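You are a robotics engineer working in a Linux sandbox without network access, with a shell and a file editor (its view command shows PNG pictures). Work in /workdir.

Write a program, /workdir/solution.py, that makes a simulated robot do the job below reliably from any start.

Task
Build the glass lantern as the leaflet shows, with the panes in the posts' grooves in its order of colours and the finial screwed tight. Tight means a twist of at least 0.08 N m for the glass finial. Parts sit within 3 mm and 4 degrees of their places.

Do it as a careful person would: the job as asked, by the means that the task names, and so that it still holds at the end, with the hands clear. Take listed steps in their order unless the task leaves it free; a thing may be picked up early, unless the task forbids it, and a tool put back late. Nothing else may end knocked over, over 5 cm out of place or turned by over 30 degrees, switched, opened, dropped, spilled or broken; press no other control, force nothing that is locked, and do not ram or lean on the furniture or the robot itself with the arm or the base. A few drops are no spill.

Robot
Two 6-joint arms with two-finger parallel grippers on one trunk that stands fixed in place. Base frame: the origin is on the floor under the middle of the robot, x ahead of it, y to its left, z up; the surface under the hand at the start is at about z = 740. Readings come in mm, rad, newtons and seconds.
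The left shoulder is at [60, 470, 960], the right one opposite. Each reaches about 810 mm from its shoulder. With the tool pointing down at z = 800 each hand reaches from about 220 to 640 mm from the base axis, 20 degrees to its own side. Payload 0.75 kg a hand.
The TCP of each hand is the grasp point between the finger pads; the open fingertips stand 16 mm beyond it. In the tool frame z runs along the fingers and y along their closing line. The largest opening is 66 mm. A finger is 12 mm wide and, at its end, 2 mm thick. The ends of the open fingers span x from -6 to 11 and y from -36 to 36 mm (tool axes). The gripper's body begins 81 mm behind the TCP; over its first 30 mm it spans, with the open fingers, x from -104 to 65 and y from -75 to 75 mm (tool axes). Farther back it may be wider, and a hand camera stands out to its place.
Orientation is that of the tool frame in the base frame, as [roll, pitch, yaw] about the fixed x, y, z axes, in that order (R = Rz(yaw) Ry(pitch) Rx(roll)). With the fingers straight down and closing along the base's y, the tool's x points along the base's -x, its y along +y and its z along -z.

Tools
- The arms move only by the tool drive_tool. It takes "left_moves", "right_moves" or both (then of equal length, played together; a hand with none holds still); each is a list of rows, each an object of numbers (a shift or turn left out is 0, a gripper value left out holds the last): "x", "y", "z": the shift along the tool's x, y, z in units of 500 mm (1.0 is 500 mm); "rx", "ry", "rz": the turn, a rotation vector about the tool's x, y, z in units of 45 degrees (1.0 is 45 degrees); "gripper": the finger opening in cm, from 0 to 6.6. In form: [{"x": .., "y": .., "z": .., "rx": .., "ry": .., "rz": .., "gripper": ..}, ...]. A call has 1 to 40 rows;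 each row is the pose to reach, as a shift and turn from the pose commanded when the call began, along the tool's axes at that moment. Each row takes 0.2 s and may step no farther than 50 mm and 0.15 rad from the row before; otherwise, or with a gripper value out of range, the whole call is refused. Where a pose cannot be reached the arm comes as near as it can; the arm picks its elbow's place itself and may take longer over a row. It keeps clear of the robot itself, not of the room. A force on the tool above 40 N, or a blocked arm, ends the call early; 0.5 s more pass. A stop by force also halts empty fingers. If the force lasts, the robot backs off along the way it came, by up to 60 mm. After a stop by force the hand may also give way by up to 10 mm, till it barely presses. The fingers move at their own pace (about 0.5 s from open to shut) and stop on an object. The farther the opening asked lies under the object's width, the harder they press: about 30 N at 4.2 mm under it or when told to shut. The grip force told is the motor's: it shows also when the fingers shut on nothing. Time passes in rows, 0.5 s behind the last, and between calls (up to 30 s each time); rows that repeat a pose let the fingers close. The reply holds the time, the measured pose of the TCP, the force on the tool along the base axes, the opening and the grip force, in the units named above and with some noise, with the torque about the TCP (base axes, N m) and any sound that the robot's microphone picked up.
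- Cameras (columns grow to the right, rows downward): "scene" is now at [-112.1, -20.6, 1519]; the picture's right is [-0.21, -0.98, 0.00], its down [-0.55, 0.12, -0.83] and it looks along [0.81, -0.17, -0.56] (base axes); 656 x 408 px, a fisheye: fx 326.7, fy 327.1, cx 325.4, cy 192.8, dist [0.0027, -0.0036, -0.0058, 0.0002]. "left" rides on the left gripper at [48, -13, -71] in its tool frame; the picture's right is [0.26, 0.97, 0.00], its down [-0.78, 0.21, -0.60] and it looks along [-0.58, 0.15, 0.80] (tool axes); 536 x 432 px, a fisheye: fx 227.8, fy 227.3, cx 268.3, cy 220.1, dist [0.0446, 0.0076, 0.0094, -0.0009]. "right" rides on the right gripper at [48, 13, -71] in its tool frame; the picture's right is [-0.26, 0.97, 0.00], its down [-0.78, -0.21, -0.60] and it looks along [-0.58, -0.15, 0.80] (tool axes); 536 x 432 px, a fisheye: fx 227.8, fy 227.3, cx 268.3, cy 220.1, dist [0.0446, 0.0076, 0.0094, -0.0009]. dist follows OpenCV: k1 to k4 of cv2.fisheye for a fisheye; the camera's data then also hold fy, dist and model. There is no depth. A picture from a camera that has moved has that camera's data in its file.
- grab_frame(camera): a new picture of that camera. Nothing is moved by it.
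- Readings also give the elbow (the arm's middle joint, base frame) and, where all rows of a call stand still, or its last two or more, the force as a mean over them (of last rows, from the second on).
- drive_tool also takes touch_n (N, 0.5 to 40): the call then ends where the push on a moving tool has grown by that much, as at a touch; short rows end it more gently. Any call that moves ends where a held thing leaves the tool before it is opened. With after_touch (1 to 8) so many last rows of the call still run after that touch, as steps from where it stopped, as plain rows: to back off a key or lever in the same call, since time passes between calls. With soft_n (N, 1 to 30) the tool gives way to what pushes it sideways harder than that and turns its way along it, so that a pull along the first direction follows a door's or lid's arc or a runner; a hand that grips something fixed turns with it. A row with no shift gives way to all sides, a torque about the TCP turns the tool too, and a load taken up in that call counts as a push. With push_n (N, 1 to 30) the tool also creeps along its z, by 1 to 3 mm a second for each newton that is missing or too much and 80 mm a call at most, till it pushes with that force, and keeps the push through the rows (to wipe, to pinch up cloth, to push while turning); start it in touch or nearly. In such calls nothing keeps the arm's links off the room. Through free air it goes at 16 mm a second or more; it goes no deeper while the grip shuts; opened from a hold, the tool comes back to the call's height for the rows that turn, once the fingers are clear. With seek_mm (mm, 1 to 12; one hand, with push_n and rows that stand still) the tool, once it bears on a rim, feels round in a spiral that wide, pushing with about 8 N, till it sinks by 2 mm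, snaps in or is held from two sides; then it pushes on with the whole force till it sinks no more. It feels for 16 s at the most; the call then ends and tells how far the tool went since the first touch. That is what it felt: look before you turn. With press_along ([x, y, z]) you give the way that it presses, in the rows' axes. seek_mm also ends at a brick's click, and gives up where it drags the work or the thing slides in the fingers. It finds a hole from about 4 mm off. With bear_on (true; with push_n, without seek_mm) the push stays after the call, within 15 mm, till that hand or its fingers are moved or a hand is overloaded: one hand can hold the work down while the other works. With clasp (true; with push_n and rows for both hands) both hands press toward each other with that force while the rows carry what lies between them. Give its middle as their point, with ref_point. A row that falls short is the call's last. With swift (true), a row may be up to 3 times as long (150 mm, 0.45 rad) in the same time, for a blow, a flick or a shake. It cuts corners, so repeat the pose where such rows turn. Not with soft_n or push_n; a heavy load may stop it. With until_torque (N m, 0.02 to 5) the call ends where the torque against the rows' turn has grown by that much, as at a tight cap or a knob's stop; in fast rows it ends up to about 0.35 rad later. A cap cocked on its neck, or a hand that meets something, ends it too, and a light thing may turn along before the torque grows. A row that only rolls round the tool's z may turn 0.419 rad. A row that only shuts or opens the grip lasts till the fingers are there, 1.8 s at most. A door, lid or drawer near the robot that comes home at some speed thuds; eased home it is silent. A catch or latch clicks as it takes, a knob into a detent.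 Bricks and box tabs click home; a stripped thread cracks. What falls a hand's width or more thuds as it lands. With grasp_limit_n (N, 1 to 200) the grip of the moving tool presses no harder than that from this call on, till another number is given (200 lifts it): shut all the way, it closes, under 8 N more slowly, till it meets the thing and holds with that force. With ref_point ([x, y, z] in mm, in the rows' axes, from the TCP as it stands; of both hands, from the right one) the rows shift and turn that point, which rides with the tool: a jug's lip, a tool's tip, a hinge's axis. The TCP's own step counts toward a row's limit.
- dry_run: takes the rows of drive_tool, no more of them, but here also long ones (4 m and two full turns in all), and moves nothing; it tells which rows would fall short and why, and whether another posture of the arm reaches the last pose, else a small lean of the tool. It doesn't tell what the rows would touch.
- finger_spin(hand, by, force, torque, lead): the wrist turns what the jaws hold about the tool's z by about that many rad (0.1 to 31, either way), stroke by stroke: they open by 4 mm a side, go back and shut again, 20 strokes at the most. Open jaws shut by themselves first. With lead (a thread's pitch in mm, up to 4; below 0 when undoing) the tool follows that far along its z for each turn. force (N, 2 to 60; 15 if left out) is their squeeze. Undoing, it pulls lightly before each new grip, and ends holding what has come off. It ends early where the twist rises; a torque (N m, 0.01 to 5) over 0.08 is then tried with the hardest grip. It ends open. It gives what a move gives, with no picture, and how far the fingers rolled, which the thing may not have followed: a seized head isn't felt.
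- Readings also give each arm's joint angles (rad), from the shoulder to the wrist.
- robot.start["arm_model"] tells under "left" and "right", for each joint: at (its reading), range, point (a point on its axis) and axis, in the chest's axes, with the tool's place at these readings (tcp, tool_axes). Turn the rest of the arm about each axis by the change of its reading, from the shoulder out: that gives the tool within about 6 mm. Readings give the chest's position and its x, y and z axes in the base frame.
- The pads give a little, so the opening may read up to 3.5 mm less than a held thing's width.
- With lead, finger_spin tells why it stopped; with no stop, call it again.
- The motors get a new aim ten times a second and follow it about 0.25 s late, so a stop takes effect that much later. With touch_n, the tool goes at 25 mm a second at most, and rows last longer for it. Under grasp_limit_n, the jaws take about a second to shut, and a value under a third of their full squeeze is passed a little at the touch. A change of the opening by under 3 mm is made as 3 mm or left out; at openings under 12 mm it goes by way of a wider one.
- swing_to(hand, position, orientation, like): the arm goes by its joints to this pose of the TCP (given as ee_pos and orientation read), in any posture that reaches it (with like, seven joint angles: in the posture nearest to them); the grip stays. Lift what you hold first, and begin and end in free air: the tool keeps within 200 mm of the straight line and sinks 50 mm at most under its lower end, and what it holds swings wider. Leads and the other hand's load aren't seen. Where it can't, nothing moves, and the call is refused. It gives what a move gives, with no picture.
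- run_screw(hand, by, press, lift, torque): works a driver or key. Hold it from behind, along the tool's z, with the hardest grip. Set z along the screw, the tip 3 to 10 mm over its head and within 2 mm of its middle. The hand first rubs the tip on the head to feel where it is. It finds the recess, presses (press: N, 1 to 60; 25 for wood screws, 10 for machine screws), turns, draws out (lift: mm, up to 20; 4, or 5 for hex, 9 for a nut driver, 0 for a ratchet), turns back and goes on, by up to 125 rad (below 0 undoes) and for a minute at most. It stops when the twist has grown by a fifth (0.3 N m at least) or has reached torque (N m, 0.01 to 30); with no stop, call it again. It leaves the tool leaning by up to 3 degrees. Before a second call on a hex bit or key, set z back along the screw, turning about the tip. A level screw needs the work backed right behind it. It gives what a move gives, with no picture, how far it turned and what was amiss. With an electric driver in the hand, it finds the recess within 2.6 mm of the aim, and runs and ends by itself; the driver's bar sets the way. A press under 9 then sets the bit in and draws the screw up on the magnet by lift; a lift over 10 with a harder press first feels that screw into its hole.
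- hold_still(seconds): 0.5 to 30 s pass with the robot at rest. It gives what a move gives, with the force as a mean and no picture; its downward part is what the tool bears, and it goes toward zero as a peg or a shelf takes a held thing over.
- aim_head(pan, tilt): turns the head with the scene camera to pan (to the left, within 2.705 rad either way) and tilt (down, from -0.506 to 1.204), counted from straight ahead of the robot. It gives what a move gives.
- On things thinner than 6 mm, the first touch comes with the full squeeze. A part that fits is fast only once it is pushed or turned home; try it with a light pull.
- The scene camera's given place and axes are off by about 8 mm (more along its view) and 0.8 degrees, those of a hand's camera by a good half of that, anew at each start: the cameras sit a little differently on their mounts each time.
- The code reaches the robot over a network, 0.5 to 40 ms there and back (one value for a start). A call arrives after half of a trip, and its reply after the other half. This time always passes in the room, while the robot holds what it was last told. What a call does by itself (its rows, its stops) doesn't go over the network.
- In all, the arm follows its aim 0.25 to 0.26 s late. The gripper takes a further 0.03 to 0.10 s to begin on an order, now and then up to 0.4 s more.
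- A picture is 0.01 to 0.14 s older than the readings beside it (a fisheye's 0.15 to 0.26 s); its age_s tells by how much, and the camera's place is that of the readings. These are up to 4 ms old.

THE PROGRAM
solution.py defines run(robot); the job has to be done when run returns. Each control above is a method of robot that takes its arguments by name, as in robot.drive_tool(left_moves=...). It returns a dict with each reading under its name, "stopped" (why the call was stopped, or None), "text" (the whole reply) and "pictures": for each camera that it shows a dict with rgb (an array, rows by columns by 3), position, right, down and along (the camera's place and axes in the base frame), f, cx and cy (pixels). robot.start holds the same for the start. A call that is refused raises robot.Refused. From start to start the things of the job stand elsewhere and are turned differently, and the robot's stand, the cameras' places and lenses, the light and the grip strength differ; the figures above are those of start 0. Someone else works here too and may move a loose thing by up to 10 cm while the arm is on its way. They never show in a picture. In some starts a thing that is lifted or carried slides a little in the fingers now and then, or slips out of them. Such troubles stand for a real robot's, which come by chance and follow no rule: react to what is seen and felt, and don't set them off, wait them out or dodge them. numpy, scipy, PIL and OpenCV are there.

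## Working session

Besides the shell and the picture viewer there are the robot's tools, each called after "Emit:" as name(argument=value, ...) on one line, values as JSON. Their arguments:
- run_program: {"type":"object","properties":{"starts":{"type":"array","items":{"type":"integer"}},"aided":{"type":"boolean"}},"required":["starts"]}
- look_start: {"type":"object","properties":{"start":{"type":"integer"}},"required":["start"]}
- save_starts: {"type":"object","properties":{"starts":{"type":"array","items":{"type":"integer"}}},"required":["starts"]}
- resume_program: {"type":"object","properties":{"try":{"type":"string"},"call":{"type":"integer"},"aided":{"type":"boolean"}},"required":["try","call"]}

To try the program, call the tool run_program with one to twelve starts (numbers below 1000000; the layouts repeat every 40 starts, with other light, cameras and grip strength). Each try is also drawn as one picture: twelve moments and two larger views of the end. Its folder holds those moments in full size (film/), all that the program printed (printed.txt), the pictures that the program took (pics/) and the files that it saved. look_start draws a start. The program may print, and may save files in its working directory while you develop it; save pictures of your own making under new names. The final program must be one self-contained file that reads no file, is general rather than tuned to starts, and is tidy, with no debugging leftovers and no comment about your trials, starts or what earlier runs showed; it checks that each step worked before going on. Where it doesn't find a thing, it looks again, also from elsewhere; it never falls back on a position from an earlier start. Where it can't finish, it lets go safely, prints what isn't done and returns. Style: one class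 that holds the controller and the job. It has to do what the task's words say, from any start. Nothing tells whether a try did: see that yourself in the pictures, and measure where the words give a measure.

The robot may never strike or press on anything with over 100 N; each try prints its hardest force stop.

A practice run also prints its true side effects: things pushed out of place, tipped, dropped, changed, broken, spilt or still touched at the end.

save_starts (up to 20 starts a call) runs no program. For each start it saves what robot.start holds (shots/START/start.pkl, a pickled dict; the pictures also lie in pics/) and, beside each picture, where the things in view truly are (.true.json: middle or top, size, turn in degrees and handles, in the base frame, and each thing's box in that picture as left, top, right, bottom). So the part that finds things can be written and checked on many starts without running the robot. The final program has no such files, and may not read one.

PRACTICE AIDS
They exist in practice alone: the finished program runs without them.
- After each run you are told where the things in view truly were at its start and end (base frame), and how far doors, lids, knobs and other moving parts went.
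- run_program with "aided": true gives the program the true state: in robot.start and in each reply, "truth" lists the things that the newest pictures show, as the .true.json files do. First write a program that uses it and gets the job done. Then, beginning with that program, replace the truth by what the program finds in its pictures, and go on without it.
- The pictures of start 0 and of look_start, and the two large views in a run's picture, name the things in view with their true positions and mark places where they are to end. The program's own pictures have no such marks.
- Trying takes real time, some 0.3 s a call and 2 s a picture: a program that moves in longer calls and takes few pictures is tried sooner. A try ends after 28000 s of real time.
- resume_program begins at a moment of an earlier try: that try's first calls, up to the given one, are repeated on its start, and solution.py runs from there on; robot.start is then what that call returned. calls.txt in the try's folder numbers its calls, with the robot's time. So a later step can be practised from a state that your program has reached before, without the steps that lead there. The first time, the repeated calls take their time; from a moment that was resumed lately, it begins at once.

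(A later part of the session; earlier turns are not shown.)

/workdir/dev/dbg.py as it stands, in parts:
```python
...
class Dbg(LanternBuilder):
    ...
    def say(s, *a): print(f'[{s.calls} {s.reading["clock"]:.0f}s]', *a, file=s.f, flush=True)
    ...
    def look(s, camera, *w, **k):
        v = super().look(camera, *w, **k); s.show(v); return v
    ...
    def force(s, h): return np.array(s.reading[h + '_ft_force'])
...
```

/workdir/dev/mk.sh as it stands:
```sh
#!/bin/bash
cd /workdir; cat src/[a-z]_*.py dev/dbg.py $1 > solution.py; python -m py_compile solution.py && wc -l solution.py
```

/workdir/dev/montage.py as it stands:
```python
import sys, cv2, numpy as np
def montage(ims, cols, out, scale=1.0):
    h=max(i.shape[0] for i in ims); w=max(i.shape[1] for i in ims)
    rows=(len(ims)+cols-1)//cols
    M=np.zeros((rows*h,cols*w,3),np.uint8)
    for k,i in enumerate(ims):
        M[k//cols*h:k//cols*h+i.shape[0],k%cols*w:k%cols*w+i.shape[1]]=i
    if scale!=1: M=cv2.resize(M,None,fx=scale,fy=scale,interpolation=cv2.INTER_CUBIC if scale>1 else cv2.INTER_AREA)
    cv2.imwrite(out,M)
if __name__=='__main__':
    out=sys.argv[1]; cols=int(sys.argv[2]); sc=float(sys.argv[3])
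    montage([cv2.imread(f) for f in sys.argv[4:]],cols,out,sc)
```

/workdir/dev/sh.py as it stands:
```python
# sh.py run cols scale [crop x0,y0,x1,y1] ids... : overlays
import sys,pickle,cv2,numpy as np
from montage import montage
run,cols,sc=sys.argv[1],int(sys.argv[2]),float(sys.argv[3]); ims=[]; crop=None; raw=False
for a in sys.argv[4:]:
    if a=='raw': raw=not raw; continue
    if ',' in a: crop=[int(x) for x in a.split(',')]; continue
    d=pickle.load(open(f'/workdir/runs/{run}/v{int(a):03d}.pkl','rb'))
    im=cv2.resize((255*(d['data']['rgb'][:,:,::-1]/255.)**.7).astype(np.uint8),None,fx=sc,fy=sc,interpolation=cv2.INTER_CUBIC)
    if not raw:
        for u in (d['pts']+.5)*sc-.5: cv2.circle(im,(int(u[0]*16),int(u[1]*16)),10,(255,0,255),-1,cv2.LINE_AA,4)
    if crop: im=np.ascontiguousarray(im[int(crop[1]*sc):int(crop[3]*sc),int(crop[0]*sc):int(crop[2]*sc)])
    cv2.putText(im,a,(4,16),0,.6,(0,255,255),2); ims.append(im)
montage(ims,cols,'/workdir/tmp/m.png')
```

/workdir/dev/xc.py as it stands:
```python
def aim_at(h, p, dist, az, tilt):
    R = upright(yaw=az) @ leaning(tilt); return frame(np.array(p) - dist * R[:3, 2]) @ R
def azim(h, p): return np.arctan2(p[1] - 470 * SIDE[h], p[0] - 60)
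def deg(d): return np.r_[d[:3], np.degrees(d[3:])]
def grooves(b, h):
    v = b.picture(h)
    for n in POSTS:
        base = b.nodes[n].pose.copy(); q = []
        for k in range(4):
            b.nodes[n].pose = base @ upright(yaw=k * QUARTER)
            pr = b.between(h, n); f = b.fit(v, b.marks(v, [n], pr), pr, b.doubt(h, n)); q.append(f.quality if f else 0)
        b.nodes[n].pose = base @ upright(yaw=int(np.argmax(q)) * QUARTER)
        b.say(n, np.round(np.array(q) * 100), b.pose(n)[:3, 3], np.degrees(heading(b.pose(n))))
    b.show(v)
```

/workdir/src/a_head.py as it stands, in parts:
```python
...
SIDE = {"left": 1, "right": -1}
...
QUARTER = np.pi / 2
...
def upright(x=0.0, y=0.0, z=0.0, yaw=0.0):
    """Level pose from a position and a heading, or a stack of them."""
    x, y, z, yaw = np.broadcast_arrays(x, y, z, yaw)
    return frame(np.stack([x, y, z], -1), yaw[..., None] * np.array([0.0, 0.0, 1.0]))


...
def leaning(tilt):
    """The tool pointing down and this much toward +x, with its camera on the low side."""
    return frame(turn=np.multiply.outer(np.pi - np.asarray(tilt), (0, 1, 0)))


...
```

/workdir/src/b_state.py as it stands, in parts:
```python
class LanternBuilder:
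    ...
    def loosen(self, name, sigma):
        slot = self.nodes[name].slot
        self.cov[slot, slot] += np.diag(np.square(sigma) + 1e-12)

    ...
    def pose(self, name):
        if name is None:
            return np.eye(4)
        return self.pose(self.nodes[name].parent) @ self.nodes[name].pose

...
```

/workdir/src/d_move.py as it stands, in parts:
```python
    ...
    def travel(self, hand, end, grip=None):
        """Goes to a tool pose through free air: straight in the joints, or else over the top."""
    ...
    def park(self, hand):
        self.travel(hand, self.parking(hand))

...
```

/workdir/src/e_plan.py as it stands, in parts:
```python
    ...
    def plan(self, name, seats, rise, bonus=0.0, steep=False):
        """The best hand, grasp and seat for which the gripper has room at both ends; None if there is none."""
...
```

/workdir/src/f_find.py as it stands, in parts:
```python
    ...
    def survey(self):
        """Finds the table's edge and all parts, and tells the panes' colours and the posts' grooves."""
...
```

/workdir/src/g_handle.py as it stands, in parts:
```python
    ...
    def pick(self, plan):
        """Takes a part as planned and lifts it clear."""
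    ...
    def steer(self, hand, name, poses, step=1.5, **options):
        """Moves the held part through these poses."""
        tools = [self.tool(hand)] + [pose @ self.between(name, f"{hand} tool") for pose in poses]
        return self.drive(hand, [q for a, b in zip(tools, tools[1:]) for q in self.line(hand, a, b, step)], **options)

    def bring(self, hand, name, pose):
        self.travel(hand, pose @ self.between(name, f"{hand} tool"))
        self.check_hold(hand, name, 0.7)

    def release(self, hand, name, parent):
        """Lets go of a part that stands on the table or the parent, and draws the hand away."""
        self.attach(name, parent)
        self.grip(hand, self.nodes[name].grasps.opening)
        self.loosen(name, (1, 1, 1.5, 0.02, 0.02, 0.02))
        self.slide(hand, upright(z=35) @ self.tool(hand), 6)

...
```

Emit:
run_program(starts=[45,47,67,70], aided=true)

```text
start 45: the program ran to its end; ended at 36 s after 17 calls; force stops 0; side effects: none; picture: runs/013_start45/film.png
truly, at the start (base frame, mm): lantern plinth middle [487.0, 67.0, 755.0], turned -172.0 degrees; grooved corner post middle [589.0, 358.0, 812.0], turned -104.0 degrees; grooved corner post middle [576.0, 304.0, 812.0], turned -104.0 degrees; grooved corner post middle [562.0, 251.0, 812.0], turned -14.0 degrees; grooved corner post middle [549.0, 198.0, 812.0], turned 166.0 degrees; teal lantern pane middle [543.0, -88.0, 802.0], turned -97.0 degrees; yellow lantern pane middle [464.0, -79.0, 802.0], turned -97.0 degrees; red lantern pane middle [527.0, -199.0, 802.0], turned -97.0 degrees; blue lantern pane middle [451.0, -190.0, 802.0], turned -97.0 degrees; battery tea light middle [331.0, -280.0, 759.0], turned -107.0 degrees; lantern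 roof middle [311.0, 189.0, 765.0], turned 49.0 degrees; pane stand middle [495.0, -139.0, 753.0], turned -97.0 degrees; post stand middle [569.0, 278.0, 751.0], turned -104.0 degrees; lantern leaflet middle [752.0, 150.0, 873.0], turned -87.0 degrees
truly, at the end (base frame, mm): lantern plinth middle [567.0, 61.0, 755.0], turned -173.0 degrees; grooved corner post middle [589.0, 358.0, 812.0], turned -104.0 degrees; grooved corner post middle [576.0, 304.0, 812.0], turned -104.0 degrees; grooved corner post middle [562.0, 251.0, 812.0], turned -14.0 degrees; grooved corner post middle [549.0, 198.0, 812.0], turned 166.0 degrees; teal lantern pane middle [543.0, -88.0, 802.0], turned -97.0 degrees; yellow lantern pane middle [464.0, -79.0, 802.0], turned -97.0 degrees; red lantern pane middle [527.0, -199.0, 802.0], turned -97.0 degrees; blue lantern pane middle [451.0, -190.0, 802.0], turned -97.0 degrees; battery tea light middle [331.0, -280.0, 759.0], turned -107.0 degrees; lantern roof middle [311.0, 189.0, 765.0], turned 49.0 degrees; glass finial middle [620.0, -100.0, 754.0], turned -41.0 degrees; pane stand middle [495.0, -139.0, 753.0], turned -97.0 degrees; post stand middle [569.0, 278.0, 751.0], turned -104.0 degrees; lantern leaflet middle [752.0, 150.0, 873.0], turned -87.0 degrees
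    self.pick(plan)
    ~~~~~~~~~^^^^^^
  File "solution.py", line 1045, in pick
    self.find(hand, name)
    ~~~~~~~~~^^^^^^^^^^^^
  File "solution.py", line 1025, in find
    raise Setback(f"the {name} is not seen where it should be")
<run_path>.Setback: the plinth is not seen where it should be

start 47: the program ran to its end; ended at 116 s after 97 calls; force stops 0; side effects: ln light is still touched; picture: runs/013_start47/film.png
truly, at the start (base frame, mm): lantern plinth middle [363.0, 52.0, 755.0], turned 82.0 degrees; grooved corner post middle [555.0, 251.0, 812.0], turned -85.0 degrees; grooved corner post middle [560.0, 197.0, 812.0], turned -85.0 degrees; grooved corner post middle [564.0, 142.0, 812.0], turned 5.0 degrees; grooved corner post middle [569.0, 87.0, 812.0], turned -175.0 degrees; teal lantern pane middle [530.0, -135.0, 802.0], turned -93.0 degrees; yellow lantern pane middle [450.0, -130.0, 802.0], turned -93.0 degrees; red lantern pane middle [520.0, -246.0, 802.0], turned -93.0 degrees; blue lantern pane middle [443.0, -242.0, 802.0], turned -93.0 degrees; battery tea light middle [478.0, 3.0, 759.0], turned -165.0 degrees; lantern roof middle [329.0, 233.0, 765.0], turned -129.0 degrees; glass finial middle [286.0, -197.0, 754.0], turned 38.0 degrees; post stand middle [562.0, 169.0, 751.0], turned -85.0 degrees; pane stand middle [485.0, -188.0, 753.0], turned -93.0 degrees
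truly, at the end (base frame, mm): lantern plinth middle [302.0, 4.0, 755.0], turned 101.0 degrees; grooved corner post middle [555.0, 251.0, 812.0], turned -85.0 degrees; grooved corner post middle [560.0, 197.0, 812.0], turned -85.0 degrees; grooved corner post middle [564.0, 142.0, 812.0], turned 5.0 degrees; grooved corner post middle [569.0, 87.0, 812.0], turned -175.0 degrees; teal lantern pane middle [530.0, -135.0, 802.0], turned -93.0 degrees; yellow lantern pane middle [450.0, -130.0, 802.0], turned -93.0 degrees; red lantern pane middle [520.0, -246.0, 802.0], turned -93.0 degrees; blue lantern pane middle [443.0, -242.0, 802.0], turned -93.0 degrees; battery tea light middle [303.0, 3.0, 794.0], turned -146.0 degrees; lantern roof middle [329.0, 233.0, 765.0], turned -129.0 degrees; glass finial middle [286.0, -197.0, 754.0], turned 38.0 degrees; pane stand middle [485.0, -188.0, 753.0], turned -93.0 degrees; post stand middle [562.0, 169.0, 751.0], turned -85.0 degrees
"tea light", self.pose("plinth") @ LIGHT_SEATS, 30), 6, 0.12, 3.0)
    ~~~~~~~~~~~^^^^^^^^^^^^^^^^^^^^^^^^^^^^^^^^^^^^^^^^^^^^^^^^^^^^^^^^^^^^^^^^^^^^^^^^^^^^^
  File "solution.py", line 1151, in insert
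    raise Setback(f"the {name} does not go in")
<run_path>.Setback: the tea light does not go in

start 67: the program ran to its end; ended at 92 s after 57 calls; force stops 0; side effects: none; picture: runs/013_start67/film.png
truly, at the start (base frame, mm): lantern plinth middle [369.0, 158.0, 755.0], turned 144.0 degrees; grooved corner post middle [547.0, 467.0, 812.0], turned -114.0 degrees; grooved corner post middle [524.0, 417.0, 812.0], turned -114.0 degrees; grooved corner post middle [501.0, 367.0, 812.0], turned -24.0 degrees; grooved corner post middle [478.0, 317.0, 812.0], turned 156.0 degrees; teal lantern pane middle [545.0, -50.0, 802.0], turned -117.0 degrees; yellow lantern pane middle [474.0, -13.0, 802.0], turned -117.0 degrees; red lantern pane middle [491.0, -148.0, 802.0], turned -117.0 degrees; blue lantern pane middle [423.0, -113.0, 802.0], turned -117.0 degrees; battery tea light middle [496.0, 117.0, 759.0], turned 87.0 degrees; lantern roof middle [319.0, 364.0, 765.0], turned 160.0 degrees; glass finial middle [345.0, -33.0, 754.0], turned 79.0 degrees; pane stand middle [483.0, -81.0, 753.0], turned -117.0 degrees; post stand middle [513.0, 392.0, 751.0], turned -114.0 degrees; lantern leaflet middle [759.0, 229.0, 873.0], turned -76.0 degrees
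truly, at the end (base frame, mm): lantern plinth middle [324.0, -29.0, 755.0], turned 100.0 degrees; grooved corner post middle [524.0, 417.0, 812.0], turned -114.0 degrees; grooved corner post middle [501.0, 367.0, 812.0], turned -24.0 degrees; grooved corner post middle [478.0, 317.0, 812.0], turned 156.0 degrees; teal lantern pane middle [545.0, -50.0, 802.0], turned -117.0 degrees; yellow lantern pane middle [474.0, -13.0, 802.0], turned -117.0 degrees; red lantern pane middle [491.0, -148.0, 802.0], turned -117.0 degrees; blue lantern pane middle [423.0, -113.0, 802.0], turned -117.0 degrees; battery tea light middle [436.0, 173.0, 759.0], turned 90.0 degrees; lantern roof middle [319.0, 364.0, 765.0], turned 160.0 degrees; glass finial middle [273.0, -229.0, 754.0], turned 87.0 degrees; pane stand middle [483.0, -81.0, 753.0], turned -117.0 degrees; lantern leaflet middle [759.0, 229.0, 873.0], turned -76.0 degrees; post stand middle [513.0, 392.0, 751.0], turned -114.0 degrees
 self.pick(plan)
    ~~~~~~~~~^^^^^^
  File "solution.py", line 1045, in pick
    self.find(hand, name)
    ~~~~~~~~~^^^^^^^^^^^^
  File "solution.py", line 1025, in find
    raise Setback(f"the {name} is not seen where it should be")
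<run_path>.Setback: the tea light is not seen where it should be

start 70: the program ran to its end; ended at 146 s after 109 calls; force stops 0; side effects: ln post2 is still touched; picture: runs/013_start70/film.png
truly, at the start (base frame, mm): lantern plinth middle [400.0, 74.0, 755.0], turned 3.0 degrees; grooved corner post middle [595.0, 374.0, 812.0], turned -85.0 degrees; grooved corner post middle [599.0, 319.0, 812.0], turned -85.0 degrees; grooved corner post middle [604.0, 264.0, 812.0], turned 5.0 degrees; grooved corner post middle [608.0, 209.0, 812.0], turned -175.0 degrees; teal lantern pane middle [492.0, -112.0, 802.0], turned -62.0 degrees; yellow lantern pane middle [421.0, -150.0, 802.0], turned -62.0 degrees; red lantern pane middle [542.0, -212.0, 802.0], turned -62.0 degrees; blue lantern pane middle [475.0, -248.0, 802.0], turned -62.0 degrees; battery tea light middle [557.0, 74.0, 759.0], turned -12.0 degrees; lantern roof middle [454.0, 265.0, 765.0], turned -57.0 degrees; glass finial middle [333.0, -200.0, 754.0], turned 55.0 degrees; pane stand middle [482.0, -181.0, 753.0], turned -62.0 degrees; post stand middle [601.0, 291.0, 751.0], turned -85.0 degrees
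truly, at the end (base frame, mm): lantern plinth middle [360.0, -18.0, 755.0], turned 19.0 degrees; grooved corner post middle [594.0, 374.0, 812.0], turned -86.0 degrees; grooved corner post middle [598.0, 319.0, 812.0], turned -86.0 degrees; grooved corner post middle [324.0, -62.0, 837.0], turned 21.0 degrees; grooved corner post middle [607.0, 210.0, 812.0], turned -175.0 degrees; teal lantern pane middle [492.0, -112.0, 802.0], turned -62.0 degrees; yellow lantern pane middle [421.0, -150.0, 802.0], turned -62.0 degrees; red lantern pane middle [542.0, -212.0, 802.0], turned -62.0 degrees; blue lantern pane middle [475.0, -248.0, 802.0], turned -62.0 degrees; battery tea light middle [360.0, -18.0, 783.0], turned -9.0 degrees; lantern roof middle [454.0, 265.0, 765.0], turned -57.0 degrees; glass finial middle [333.0, -200.0, 754.0], turned 55.0 degrees; pane stand middle [482.0, -181.0, 753.0], turned -62.0 degrees
posts, [k for k in range(4) if k not in taken]), TENON, 0.2, 4.0)
    ~~~~~~~~~~~^^^^^^^^^^^^^^^^^^^^^^^^^^^^^^^^^^^^^^^^^^^^^^^^^^^^^^^^^^^^^^^^^^^^^^^^^^^^^^^^^
  File "solution.py", line 1151, in insert
    raise Setback(f"the {name} does not go in")
<run_path>.Setback: the post 1 does not go in
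```

```bash
cd /workdir; for s in 47 70; do echo == $s; grep -v "look\|^ \|search" runs/013_start$s/dbg.txt | cut -c1-230; done; for s in 45 67; do grep "votes\|front\|NOTE\|REPLY" runs/013_start$s/dbg.txt | cut -c1-200; done
```

```text
== 47
[8 16s] votes [[0, 16, 3, 1], [1, 0, 0, 17], [1, 0, 13, 1], [18, 0, 1, 2]]
[13 28s] votes [[101, 82, 61, 77], [53, 11, 60, 102], [47, 64, 90, 78], [29, 62, 87, 41]]
[13 28s] front (np.float64(0.015), np.float64(226.0)) [('post 0', 94), ('post 1', 4), ('post 2', -86), ('post 3', -86)] ['yellow', 'blue', 'red', 'teal'] [([555.0, 251.0, 812.0], -85.0, 0), ([560.0, 197.0, 812.0], -85.0, 0), ([564
[13 28s] DUMP 13
[19 36s] NOTE pick plinth [-1.  -0.2 -0.7 -0.1 -0.   0.2] F [-0.6 -0.2  4.4]
[20 37s] NOTE width 44.1 33.0 F [-0.6  0.8  4.9]
[29 48s] DUMP 29
[40 58s] NOTE pick tea light [ 1.  -0.5  2.2  0.1  0.2  0.2] F [ 2.  -3.1 -1. ]
[41 59s] NOTE width 36.5 32.7 F [ 2.6 -2.7  0.1]
[45 64s] NOTE corner 2.36 -0.52 [50.6 55.  55.  55. ] F [-0.2 -0.1  0.7]
[49 67s] NOTE dock tea light [-0.3  1.4  0.4  0.2  0.  -0.2] F [-1.1  1.6  0.8]
[50 70s] NOTE swept [ 0.  -1.8  3.1 -5.5 -5.2 -0.1] F [-1.   0.8  2.2]
[51 70s] NOTE seen [-1.2 -0.9  3.6 -5.6 -4.9 -0.3] F [-1.   0.8  2.2]
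[52 72s] NOTE home [-0.5 -2.4  2.9 -0.4 -0.1  0.1] F [-3.2  6.   7.2]
[54 74s] NOTE corner 3.93 -0.52 [50.6 55.  55.  55. ] F [ 0.1  0.1 -0.6]
[58 76s] NOTE dock tea light [-0.5 -0.6 -0.2  0.  -0.2 -0. ] F [-0.8  2.4  0.2]
[59 79s] NOTE swept [ 0.7 -1.8  3.5  4.7 -5.   0.4] F [-2.5  3.4  7.1]
[60 79s] NOTE seen [ 0.2  0.7  3.6  4.6 -5.1  0.3] F [-2.5  3.4  7.1]
[61 81s] NOTE home [ 0.7 -1.2  2.9  0.3 -0.3 -0. ] F [-2.6  3.  10.5]
[63 82s] NOTE corner 2.36 -0.52 [50.6 55.  55.  55. ] F [ 0.5 -0.6 -0.6]
[67 85s] NOTE dock tea light [-0.7 -0.6  0.6 -0.1 -0.2 -0.3] F [1.  0.3 0.8]
[68 88s] NOTE swept [ 0.3 -0.   3.9 -5.1 -5.2 -0. ] F [-0.9  2.1  3.2]
[69 88s] NOTE seen [-0.1 -0.1  4.1 -4.9 -5.2 -0.1] F [-0.9  2.1  3.2]
[71 90s] NOTE corner 3.93 -0.52 [50.6 55.  55.  55. ] F [-1.1 -1.1 -1.8]
[75 93s] NOTE dock tea light [ 0.3 -0.3  0.3  0.1 -0.1  0.3] F [-0.2  2.4  0.6]
[76 96s] NOTE swept [ 0.8 -0.5  3.3  4.8 -5.1  0.3] F [-1.3  2.8  7.5]
[77 96s] NOTE seen [ 0.2  0.8  3.5  4.7 -5.1  0.3] F [-1.3  2.8  7.5]
[78 98s] NOTE home [ 0.1 -1.2  2.5  0.1 -0.5 -0. ] F [-1.1  3.5  6.2]
[80 99s] NOTE corner 2.36 -0.52 [50.6 55.  55.  55. ] F [-1.   0.2 -1.6]
[84 102s] NOTE dock tea light [-0.8 -1.6  1.3 -0.4  0.1 -0.4] F [ 0.5 -0.1  0.6]
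[85 105s] NOTE swept [ 0.6 -0.5  4.3 -5.3 -4.9 -0.1] F [-2.   3.3  3.6]
[86 105s] NOTE seen [ 0.2 -0.6  4.1 -5.3 -4.8 -0.2] F [-2.   3.3  3.6]
[88 107s] NOTE corner 3.93 -0.52 [50.6 55.  55.  55. ] F [-0.1 -0.6 -0.5]
[92 109s] NOTE dock tea light [-0.6 -0.4 -0.4 -0.   0.1  0.1] F [-0.7 -0.3  0.3]
[93 112s] NOTE swept [ 0.6 -0.8  3.2  4.7 -4.8  0.2] F [-0.5  2.5  4.6]
[94 112s] NOTE seen [ 0.2  0.6  3.5  4.7 -4.8  0.2] F [-0.5  2.5  4.6]
[95 114s] NOTE home [ 0.2 -1.6  2.9 -0.2 -0.3 -0.1] F [-2.4  3.8  8.7]
[97 116s] Traceback (most recent call last):
<run_path>.Setback: the tea light does not go in

== 70
[8 15s] votes [[0, 17, 3, 1], [1, 0, 0, 18], [0, 0, 14, 0], [15, 0, 0, 2]]
[13 27s] votes [[105, 141, 96, 57], [86, 52, 89, 127], [60, 96, 116, 76], [68, 104, 118, 82]]
[13 27s] front (np.float64(-0.005), np.float64(292.0)) [('post 0', -175), ('post 1', 5), ('post 2', -85), ('post 3', -85)] ['yellow', 'blue', 'red', 'teal'] [([595.0, 374.0, 812.0], -85.0, 0), ([599.0, 319.0, 812.0], -85.0, 0), ([
[13 27s] DUMP 13
[19 37s] NOTE pick plinth [-0.7  0.5 -1.1 -0.4 -0.3  0. ] F [ 0.  -0.7  1.3]
[20 39s] NOTE width 44.0 33.1 F [-1.6  1.   4.4]
[29 50s] DUMP 29
[35 57s] NOTE pick tea light [-1.6 -0.1 -0.4 -0.1 -0.1  0. ] F [-0.7 -0.4  1.2]
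[36 58s] NOTE width 36.2 32.7 F [-1.3  0.1  3.8]
[40 63s] NOTE corner 5.5 -0.52 [54.2 29.7 55.  55. ] F [ 0.6 -1.4  1. ]
[44 66s] NOTE dock tea light [ 1.5  0.4  0.7  0.2 -0.1  0.2] F [-1.6  2.7  0.1]
[45 70s] NOTE swept [ 1.5 -1.7  3.4  4.8  4.8  0.1] F [-2.9  3.8  5.6]
[46 70s] NOTE seen [ 0.6 -0.7  3.1  4.9  4.5  0. ] F [-2.9  3.8  5.6]
[47 72s] NOTE home [ 2.6 -2.2  1.6 -0.3 -0.4 -0. ] F [-2.1  2.6  4.8]
[50 76s] NOTE seated tea light [ 0.1 -0.9  1.3 -0.1 -0.3  0.1] F [-1.2  0.  -1.8]
[50 76s] DUMP 50
[56 84s] NOTE pick post 1 [-0.  -1.1  0.7 -0.3 -0.1 -0.6] F [ 0.8 -0.9  1.2]
[57 85s] NOTE width 17.0 32.6 F [1.3 1.2 3.2]
[61 93s] NOTE corner 0.79 -1.57 [55.  47.6 24.6  8.8] F [ 2.1 -3.5 -0.6]
[65 96s] NOTE dock post 1 [ 3.6 -3.6  9.3 -0.8 -0.2  0.3] F [-0.2  0.8  5.2]
[66 100s] NOTE swept [ 1.5 -6.7 21.2 -9.8  7.9 -0.1] F [-0.8  3.5  9.5]
[67 100s] NOTE seen [ 2.2 -4.1 21.1 -9.1  7.5  0.1] F [-0.8  3.5  9.5]
[69 102s] NOTE corner 2.36 -1.57 [55.  47.6 24.6  8.8] F [ 1.7 -1.6 -2.8]
[73 105s] NOTE dock post 1 [-2.4 -4.9  3.8 -0.6 -0.1 -0.1] F [-0.6 -0.9  3.7]
[74 109s] NOTE swept [  0.5  -7.5  22.3 -10.1  -8.4  -0.2] F [-0.8  2.2  7.3]
[75 109s] NOTE seen [  0.2  -6.7  18.7 -10.3  -8.5  -0.2] F [-0.8  2.2  7.3]
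[77 111s] NOTE corner 0.79 -1.57 [55.  47.6 24.6  8.8] F [ 1.1 -0.4 -3.2]
[81 114s] NOTE dock post 1 [ 4.  -4.7  3.2 -0.8 -0.3  0.2] F [1.7 0.1 2.2]
[82 118s] NOTE swept [ 0.8 -6.9 20.5 -9.6  7.8 -0.2] F [-0.7  0.9  5.7]
[83 118s] NOTE seen [ 2.4 -8.9 19.3 -8.8  7.1 -0.8] F [-0.7  0.9  5.7]
[85 120s] NOTE corner 2.36 -1.57 [55.  47.6 24.6  8.8] F [-0.2 -0.5 -2.6]
[89 123s] NOTE dock post 1 [ 0.  -6.5  7.9 -0.9  0.1  0.3] F [-0.8  0.7  5.5]
[90 128s] NOTE swept [  0.5 -10.9  27.2 -10.5  -8.7  -0. ] F [-1.5  1.3 10.7]
[91 128s] NOTE seen [  2.7 -11.2  24.4 -10.4  -9.6   0.8] F [-1.5  1.3 10.7]
[93 129s] NOTE corner 0.79 -1.57 [55.  47.6 24.6  8.8] F [-0.3  0.  -1.7]
[97 132s] NOTE dock post 1 [ 2.6 -2.   4.  -0.1 -0.2  0.5] F [-0.8  1.2  4.3]
[98 136s] NOTE swept [-0.1 -9.9 22.7 -9.8  8.  -0.1] F [-0.4  1.3  8.5]
[99 136s] NOTE seen [-0.9 -9.5 21.8 -8.9  8.5 -0.4] F [-0.4  1.3  8.5]
[101 138s] NOTE corner 2.36 -1.57 [55.  47.6 24.6  8.8] F [-0.2 -0.2 -2.3]
[105 141s] NOTE dock post 1 [-0.7 -2.1  3.1 -0.3 -0.1 -0.3] F [-1.4 -1.7  2.8]
[106 145s] NOTE swept [ 1.4 -5.6 22.3 -9.7 -8.3  0.4] F [-2.6  2.8  6.3]
[107 145s] NOTE seen [ 2.4 -4.5 22.1 -9.3 -8.4  0.6] F [-2.6  2.8  6.3]
[109 146s] Traceback (most recent call last):
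<run_path>.Setback: the post 1 does not go in

[8 15s] votes [[0, 19, 3, 1], [1, 0, 0, 18], [1, 0, 15, 1], [22, 0, 1, 3]]
[13 28s] votes [[82, 91, 57, 45], [63, 38, 72, 99], [45, 83, 99, 59], [22, 83, 121, 73]]
[13 28s] front (np.float64(-0.015), np.float64(241.2)) [('post 0', 167), ('post 1', -13), ('post 2', -103), ('post 3', -103)] ['yellow', 'blue', 'red', 'teal'] [([589.0, 358.0, 812.0], -104.0, 0), ([5
[8 17s] votes [[1, 16, 3, 1], [2, 0, 1, 15], [1, 1, 15, 1], [19, 0, 1, 4]]
[13 29s] votes [[110, 110, 71, 76], [74, 44, 81, 111], [44, 81, 102, 67], [27, 88, 122, 89]]
[13 29s] front (np.float64(-0.005), np.float64(242.2)) [('post 0', 66), ('post 1', -24), ('post 2', -114), ('post 3', -114)] ['yellow', 'blue', 'red', 'teal'] [([547.0, 467.0, 812.0], -114.0, 0), ([52
[24 46s] NOTE pick finial [-0.2 -1.1 -0.4  0.1  0.1  0.1] F [-1.4 -2.4 -0.3]
[25 48s] NOTE width 26.2 32.9 F [-1.3 -2.3 -0.4]
[43 72s] NOTE pick plinth [-0.9  1.1 -0.4 -0.  -0.3 -0.1] F [ 2.5 -1.5 -0.5]
[44 74s] NOTE width 44.1 32.8 F [ 0.5  0.2 -0.8]
```

```bash
cd /workdir; grep "look" runs/013_start70/dbg.txt | sed -n 9,26p | cut -c1-230; cd dev; python sh.py 013_start70 3 1.2 14 16 19 21 23 25
```

```text
[22 41s] look 10 left plinth 367 q0.79 c0.73 s0
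[24 43s] look 11 left plinth 361 q0.74 c0.76 s0
[29 50s] look 12 left plinth 406 q0.82 c0.75 s2, pane stand 176 q0.64 c0.60 s2
[31 53s] look 13 left pane stand 99 q0.64 c0.67 s0, post stand 100 q0.85 c0.77 s4, tea light 109 q0.89 c0.93 s3
[33 55s] look 14 left tea light 146 q0.80 c0.87 s6
[35 57s] look 15 left tea light 166 q0.56 c0.82 s2
[38 61s] look 16 left tea light 138 q0.76 c0.40 s2
[40 63s] look 17 left plinth 268 q0.79 c0.89 s4, pane stand 124 q0.52 c0.66 s1, tea light 135 q0.82 c0.49 s1
[42 65s] look 18 left plinth 273 q0.80 c0.89 s4, pane stand 143 q0.53 c0.66 s2, tea light 138 q0.84 c0.53 s0
[44 66s] look 19 left plinth 269 q0.80 c0.85 s3, pane stand 143 q0.55 c0.61 s1, tea light 139 q0.84 c0.53 s0
[46 70s] look 20 left plinth 268 q0.77 c0.91 s3, pane stand 135 q0.56 c0.63 s1, tea light 138 q0.86 c0.51 s0
[50 76s] look 21 left plinth 287 q0.81 c0.94 s11, pane stand 175 q0.56 c0.64 s3, tea light 150 q0.84 c0.92 s2
[52 80s] look 22 left plinth 147 q0.85 c0.79 s4, roof 213 q0.67 c0.90 s4, post stand 239 q0.84 c0.85 s9, post 1 144 q0.84 c0.86 s1
[54 82s] look 23 left plinth 118 q0.85 c0.82 s1, roof 193 q0.73 c0.88 s4, post stand 182 q0.66 c0.83 s1, post 1 265 q0.83 c0.74 s10
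[56 84s] look 24 left plinth 81 q0.86 c0.77 s1, roof 211 q0.74 c0.87 s2, post stand 156 q0.69 c0.74 s4, post 1 317 q0.80 c0.61 s5
[59 88s] look 25 left plinth 147 q0.86 c0.79 s0, roof 210 q0.70 c0.89 s1, post stand 117 q0.73 c0.87 s12, post 1 317 q0.74 c0.73 s1
[61 93s] look 26 left plinth 220 q0.85 c0.92 s6, pane stand 156 q0.56 c0.77 s3, post 1 322 q0.74 c0.65 s2
[63 94s] look 27 left plinth 186 q0.86 c0.88 s2, pane stand 126 q0.62 c0.76 s3, post 1 320 q0.79 c0.63 s2
```

View /workdir/tmp/m.png

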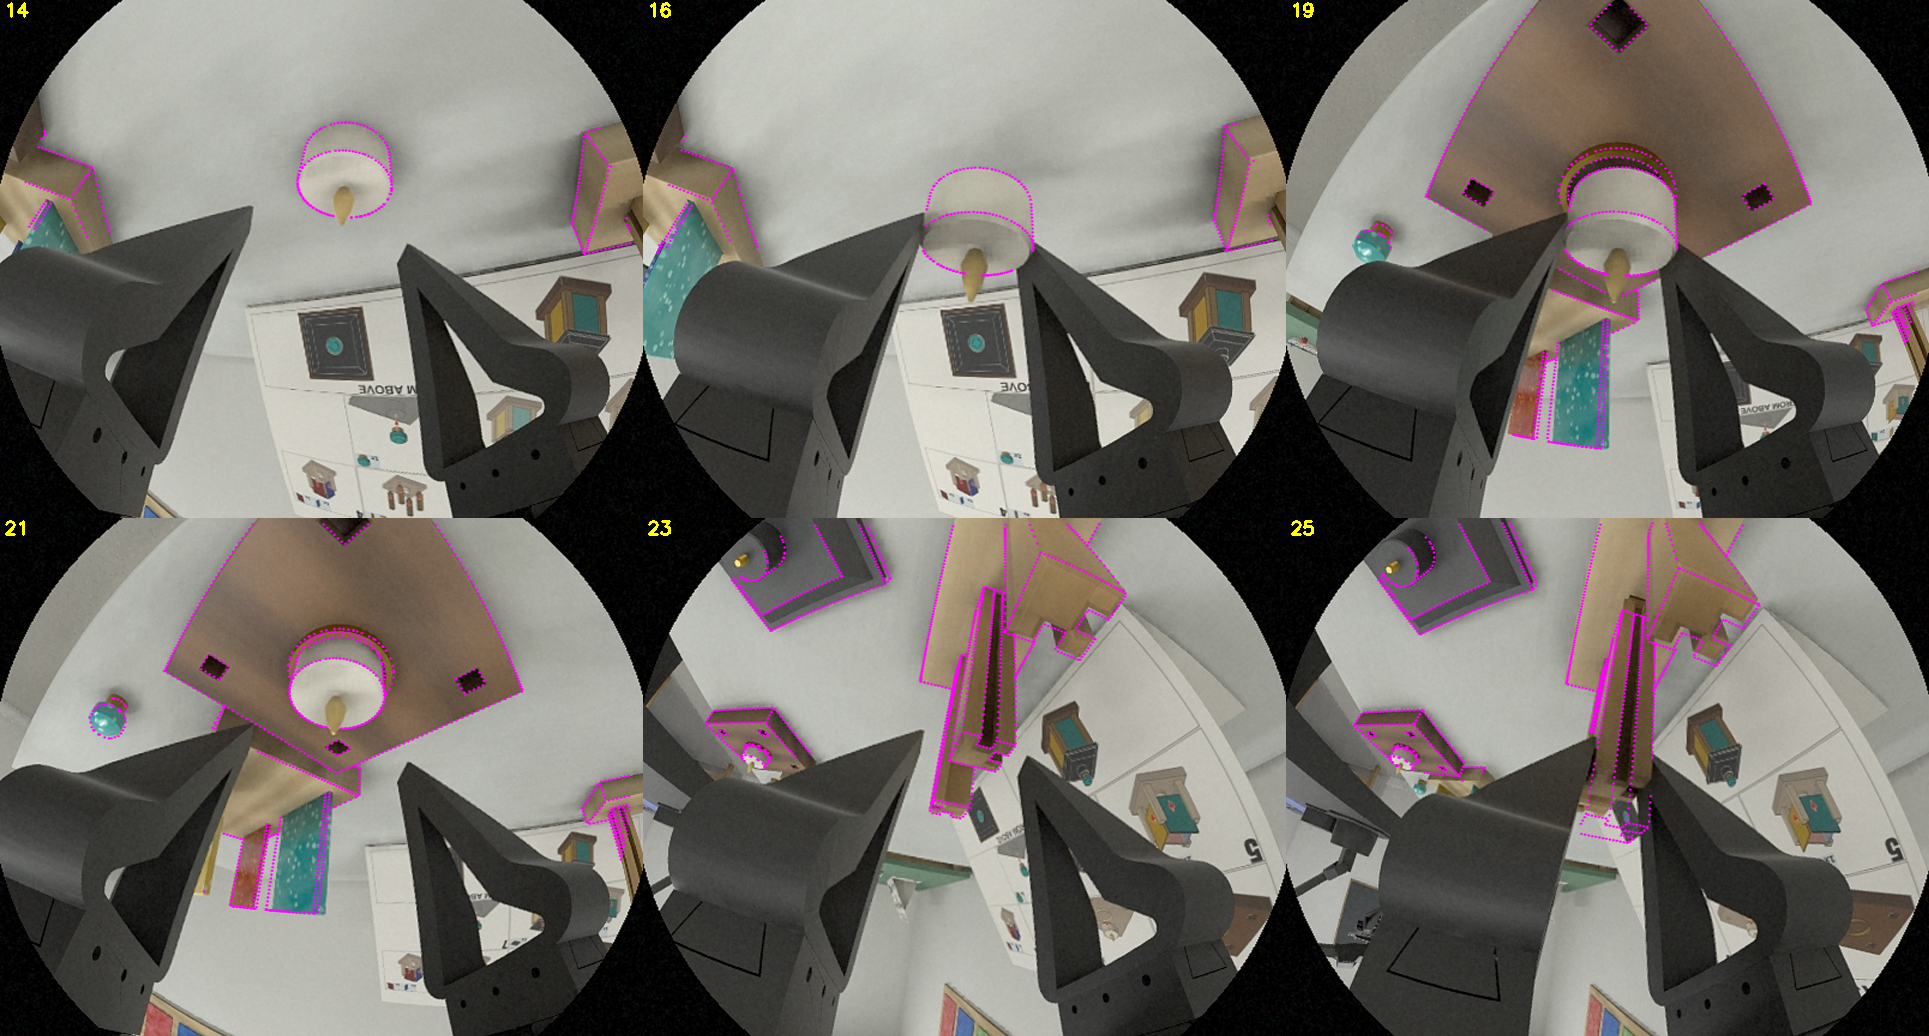

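```bash
cd /workdir; cat > dev/x6.py <<'E'
def job(b):
    b.survey()
    for name, h, o in (('roof', 'left', 'right'), ('finial', 'right', 'left')):
        p = b.plan(name, b.pose(name)[None], 30); b.say(p.hand); b.pick(p); b.say('F', b.force(h))
        s = SIDE[h]
        b.travel(h, upright(400, 110 * s, 1000, -s * QUARTER) @ leaning(0.9 if name == 'roof' else 1.2)); b.look(h, name)
        c = b.pose(name)[:3, 3]
        for az, t, d in ((0, .9, 90), (-.5, 1.0, 60), (.3, .6, 60)):
            b.travel(o, aim_at(o, c, d + 60 * (name == 'roof'), s * (QUARTER - .3 + az), t)); b.loosen(name, (1, 1, 1, .02, .02, .02)); b.look(o, name); b.look(h, name)
        b.park(o)
        b.bring(h, name, upright(z=25) @ p.seat); b.steer(h, name, [upright(z=-2) @ p.seat], 5, free=False); b.release(h, name, None)
E
dev/mk.sh "dev/xc.py dev/x6.py"
```

```text
1242 solution.py
```

Emit:
run_program(starts=[47])

```text
start 47: the program ran to its end; ended at 37 s after 22 calls; force stops 0; side effects: none; picture: runs/014_start47/film.png
truly, at the start (base frame, mm): lantern plinth middle [363.0, 52.0, 755.0], turned 82.0 degrees; grooved corner post middle [555.0, 251.0, 812.0], turned -85.0 degrees; grooved corner post middle [560.0, 197.0, 812.0], turned -85.0 degrees; grooved corner post middle [564.0, 142.0, 812.0], turned 5.0 degrees; grooved corner post middle [569.0, 87.0, 812.0], turned -175.0 degrees; teal lantern pane middle [530.0, -135.0, 802.0], turned -93.0 degrees; yellow lantern pane middle [450.0, -130.0, 802.0], turned -93.0 degrees; red lantern pane middle [520.0, -246.0, 802.0], turned -93.0 degrees; blue lantern pane middle [443.0, -242.0, 802.0], turned -93.0 degrees; battery tea light middle [478.0, 3.0, 759.0], turned -165.0 degrees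; lantern roof middle [329.0, 233.0, 765.0], turned -129.0 degrees; glass finial middle [286.0, -197.0, 754.0], turned 38.0 degrees; post stand middle [562.0, 169.0, 751.0], turned -85.0 degrees; pane stand middle [485.0, -188.0, 753.0], turned -93.0 degrees
truly, at the end (base frame, mm): lantern plinth middle [363.0, 52.0, 755.0], turned 82.0 degrees; grooved corner post middle [555.0, 251.0, 812.0], turned -85.0 degrees; grooved corner post middle [560.0, 197.0, 812.0], turned -85.0 degrees; grooved corner post middle [564.0, 142.0, 812.0], turned 5.0 degrees; grooved corner post middle [569.0, 87.0, 812.0], turned -175.0 degrees; teal lantern pane middle [530.0, -135.0, 802.0], turned -93.0 degrees; yellow lantern pane middle [450.0, -130.0, 802.0], turned -93.0 degrees; red lantern pane middle [520.0, -246.0, 802.0], turned -93.0 degrees; blue lantern pane middle [443.0, -242.0, 802.0], turned -93.0 degrees; battery tea light middle [478.0, 3.0, 759.0], turned -165.0 degrees; lantern roof middle [328.0, 236.0, 765.0], turned -129.0 degrees; glass finial middle [286.0, -197.0, 754.0], turned 38.0 degrees; post stand middle [562.0, 169.0, 751.0], turned -85.0 degrees
   ~~~~~~~~~~~~~~~^^^^^^^^^^^^^^^^^
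  File "solution.py", line 1068, in check_hold
    self.find(hand, name)
    ~~~~~~~~~^^^^^^^^^^^^
  File "solution.py", line 1025, in find
    raise Setback(f"the {name} is not seen where it should be")
<run_path>.Setback: the roof is not seen where it should be
```

```bash
cd /workdir; grep -v "^ " runs/014_start47/dbg.txt | tail -10| cut -c1-230; cd dev; python sh.py 014_start47 3 1 8 9 10
```

```text
[15 30s] look 7 left roof 446 q0.87 c0.94 s9
[17 32s] look 8 left roof 375 q0.79 c0.94 s4
[19 34s] look 9 left roof 342 q0.66 c0.96 s2
[19 34s] NOTE pick roof [-0.7  0.1  1.  -0.3  0.2 -0.1] F [ 0.4 -1.6  1.2]
[20 35s] NOTE width 31.0 33.1 F [-0.3 -0.3  7.9]
[21 35s] REPLY drive_tool {} stopped in row 9 (left hand): the held thing left the tool; the commanded pose is now the measured one | left joints allow a turn about the tool's z of: [4.712, -1.222] stopped in row 9 (left hand): th
[22 37s] look 10 left roof 244 q0.32 c0.43 s3 NO
[22 37s] Traceback (most recent call last):
<run_path>.Setback: the roof is not seen where it should be
```

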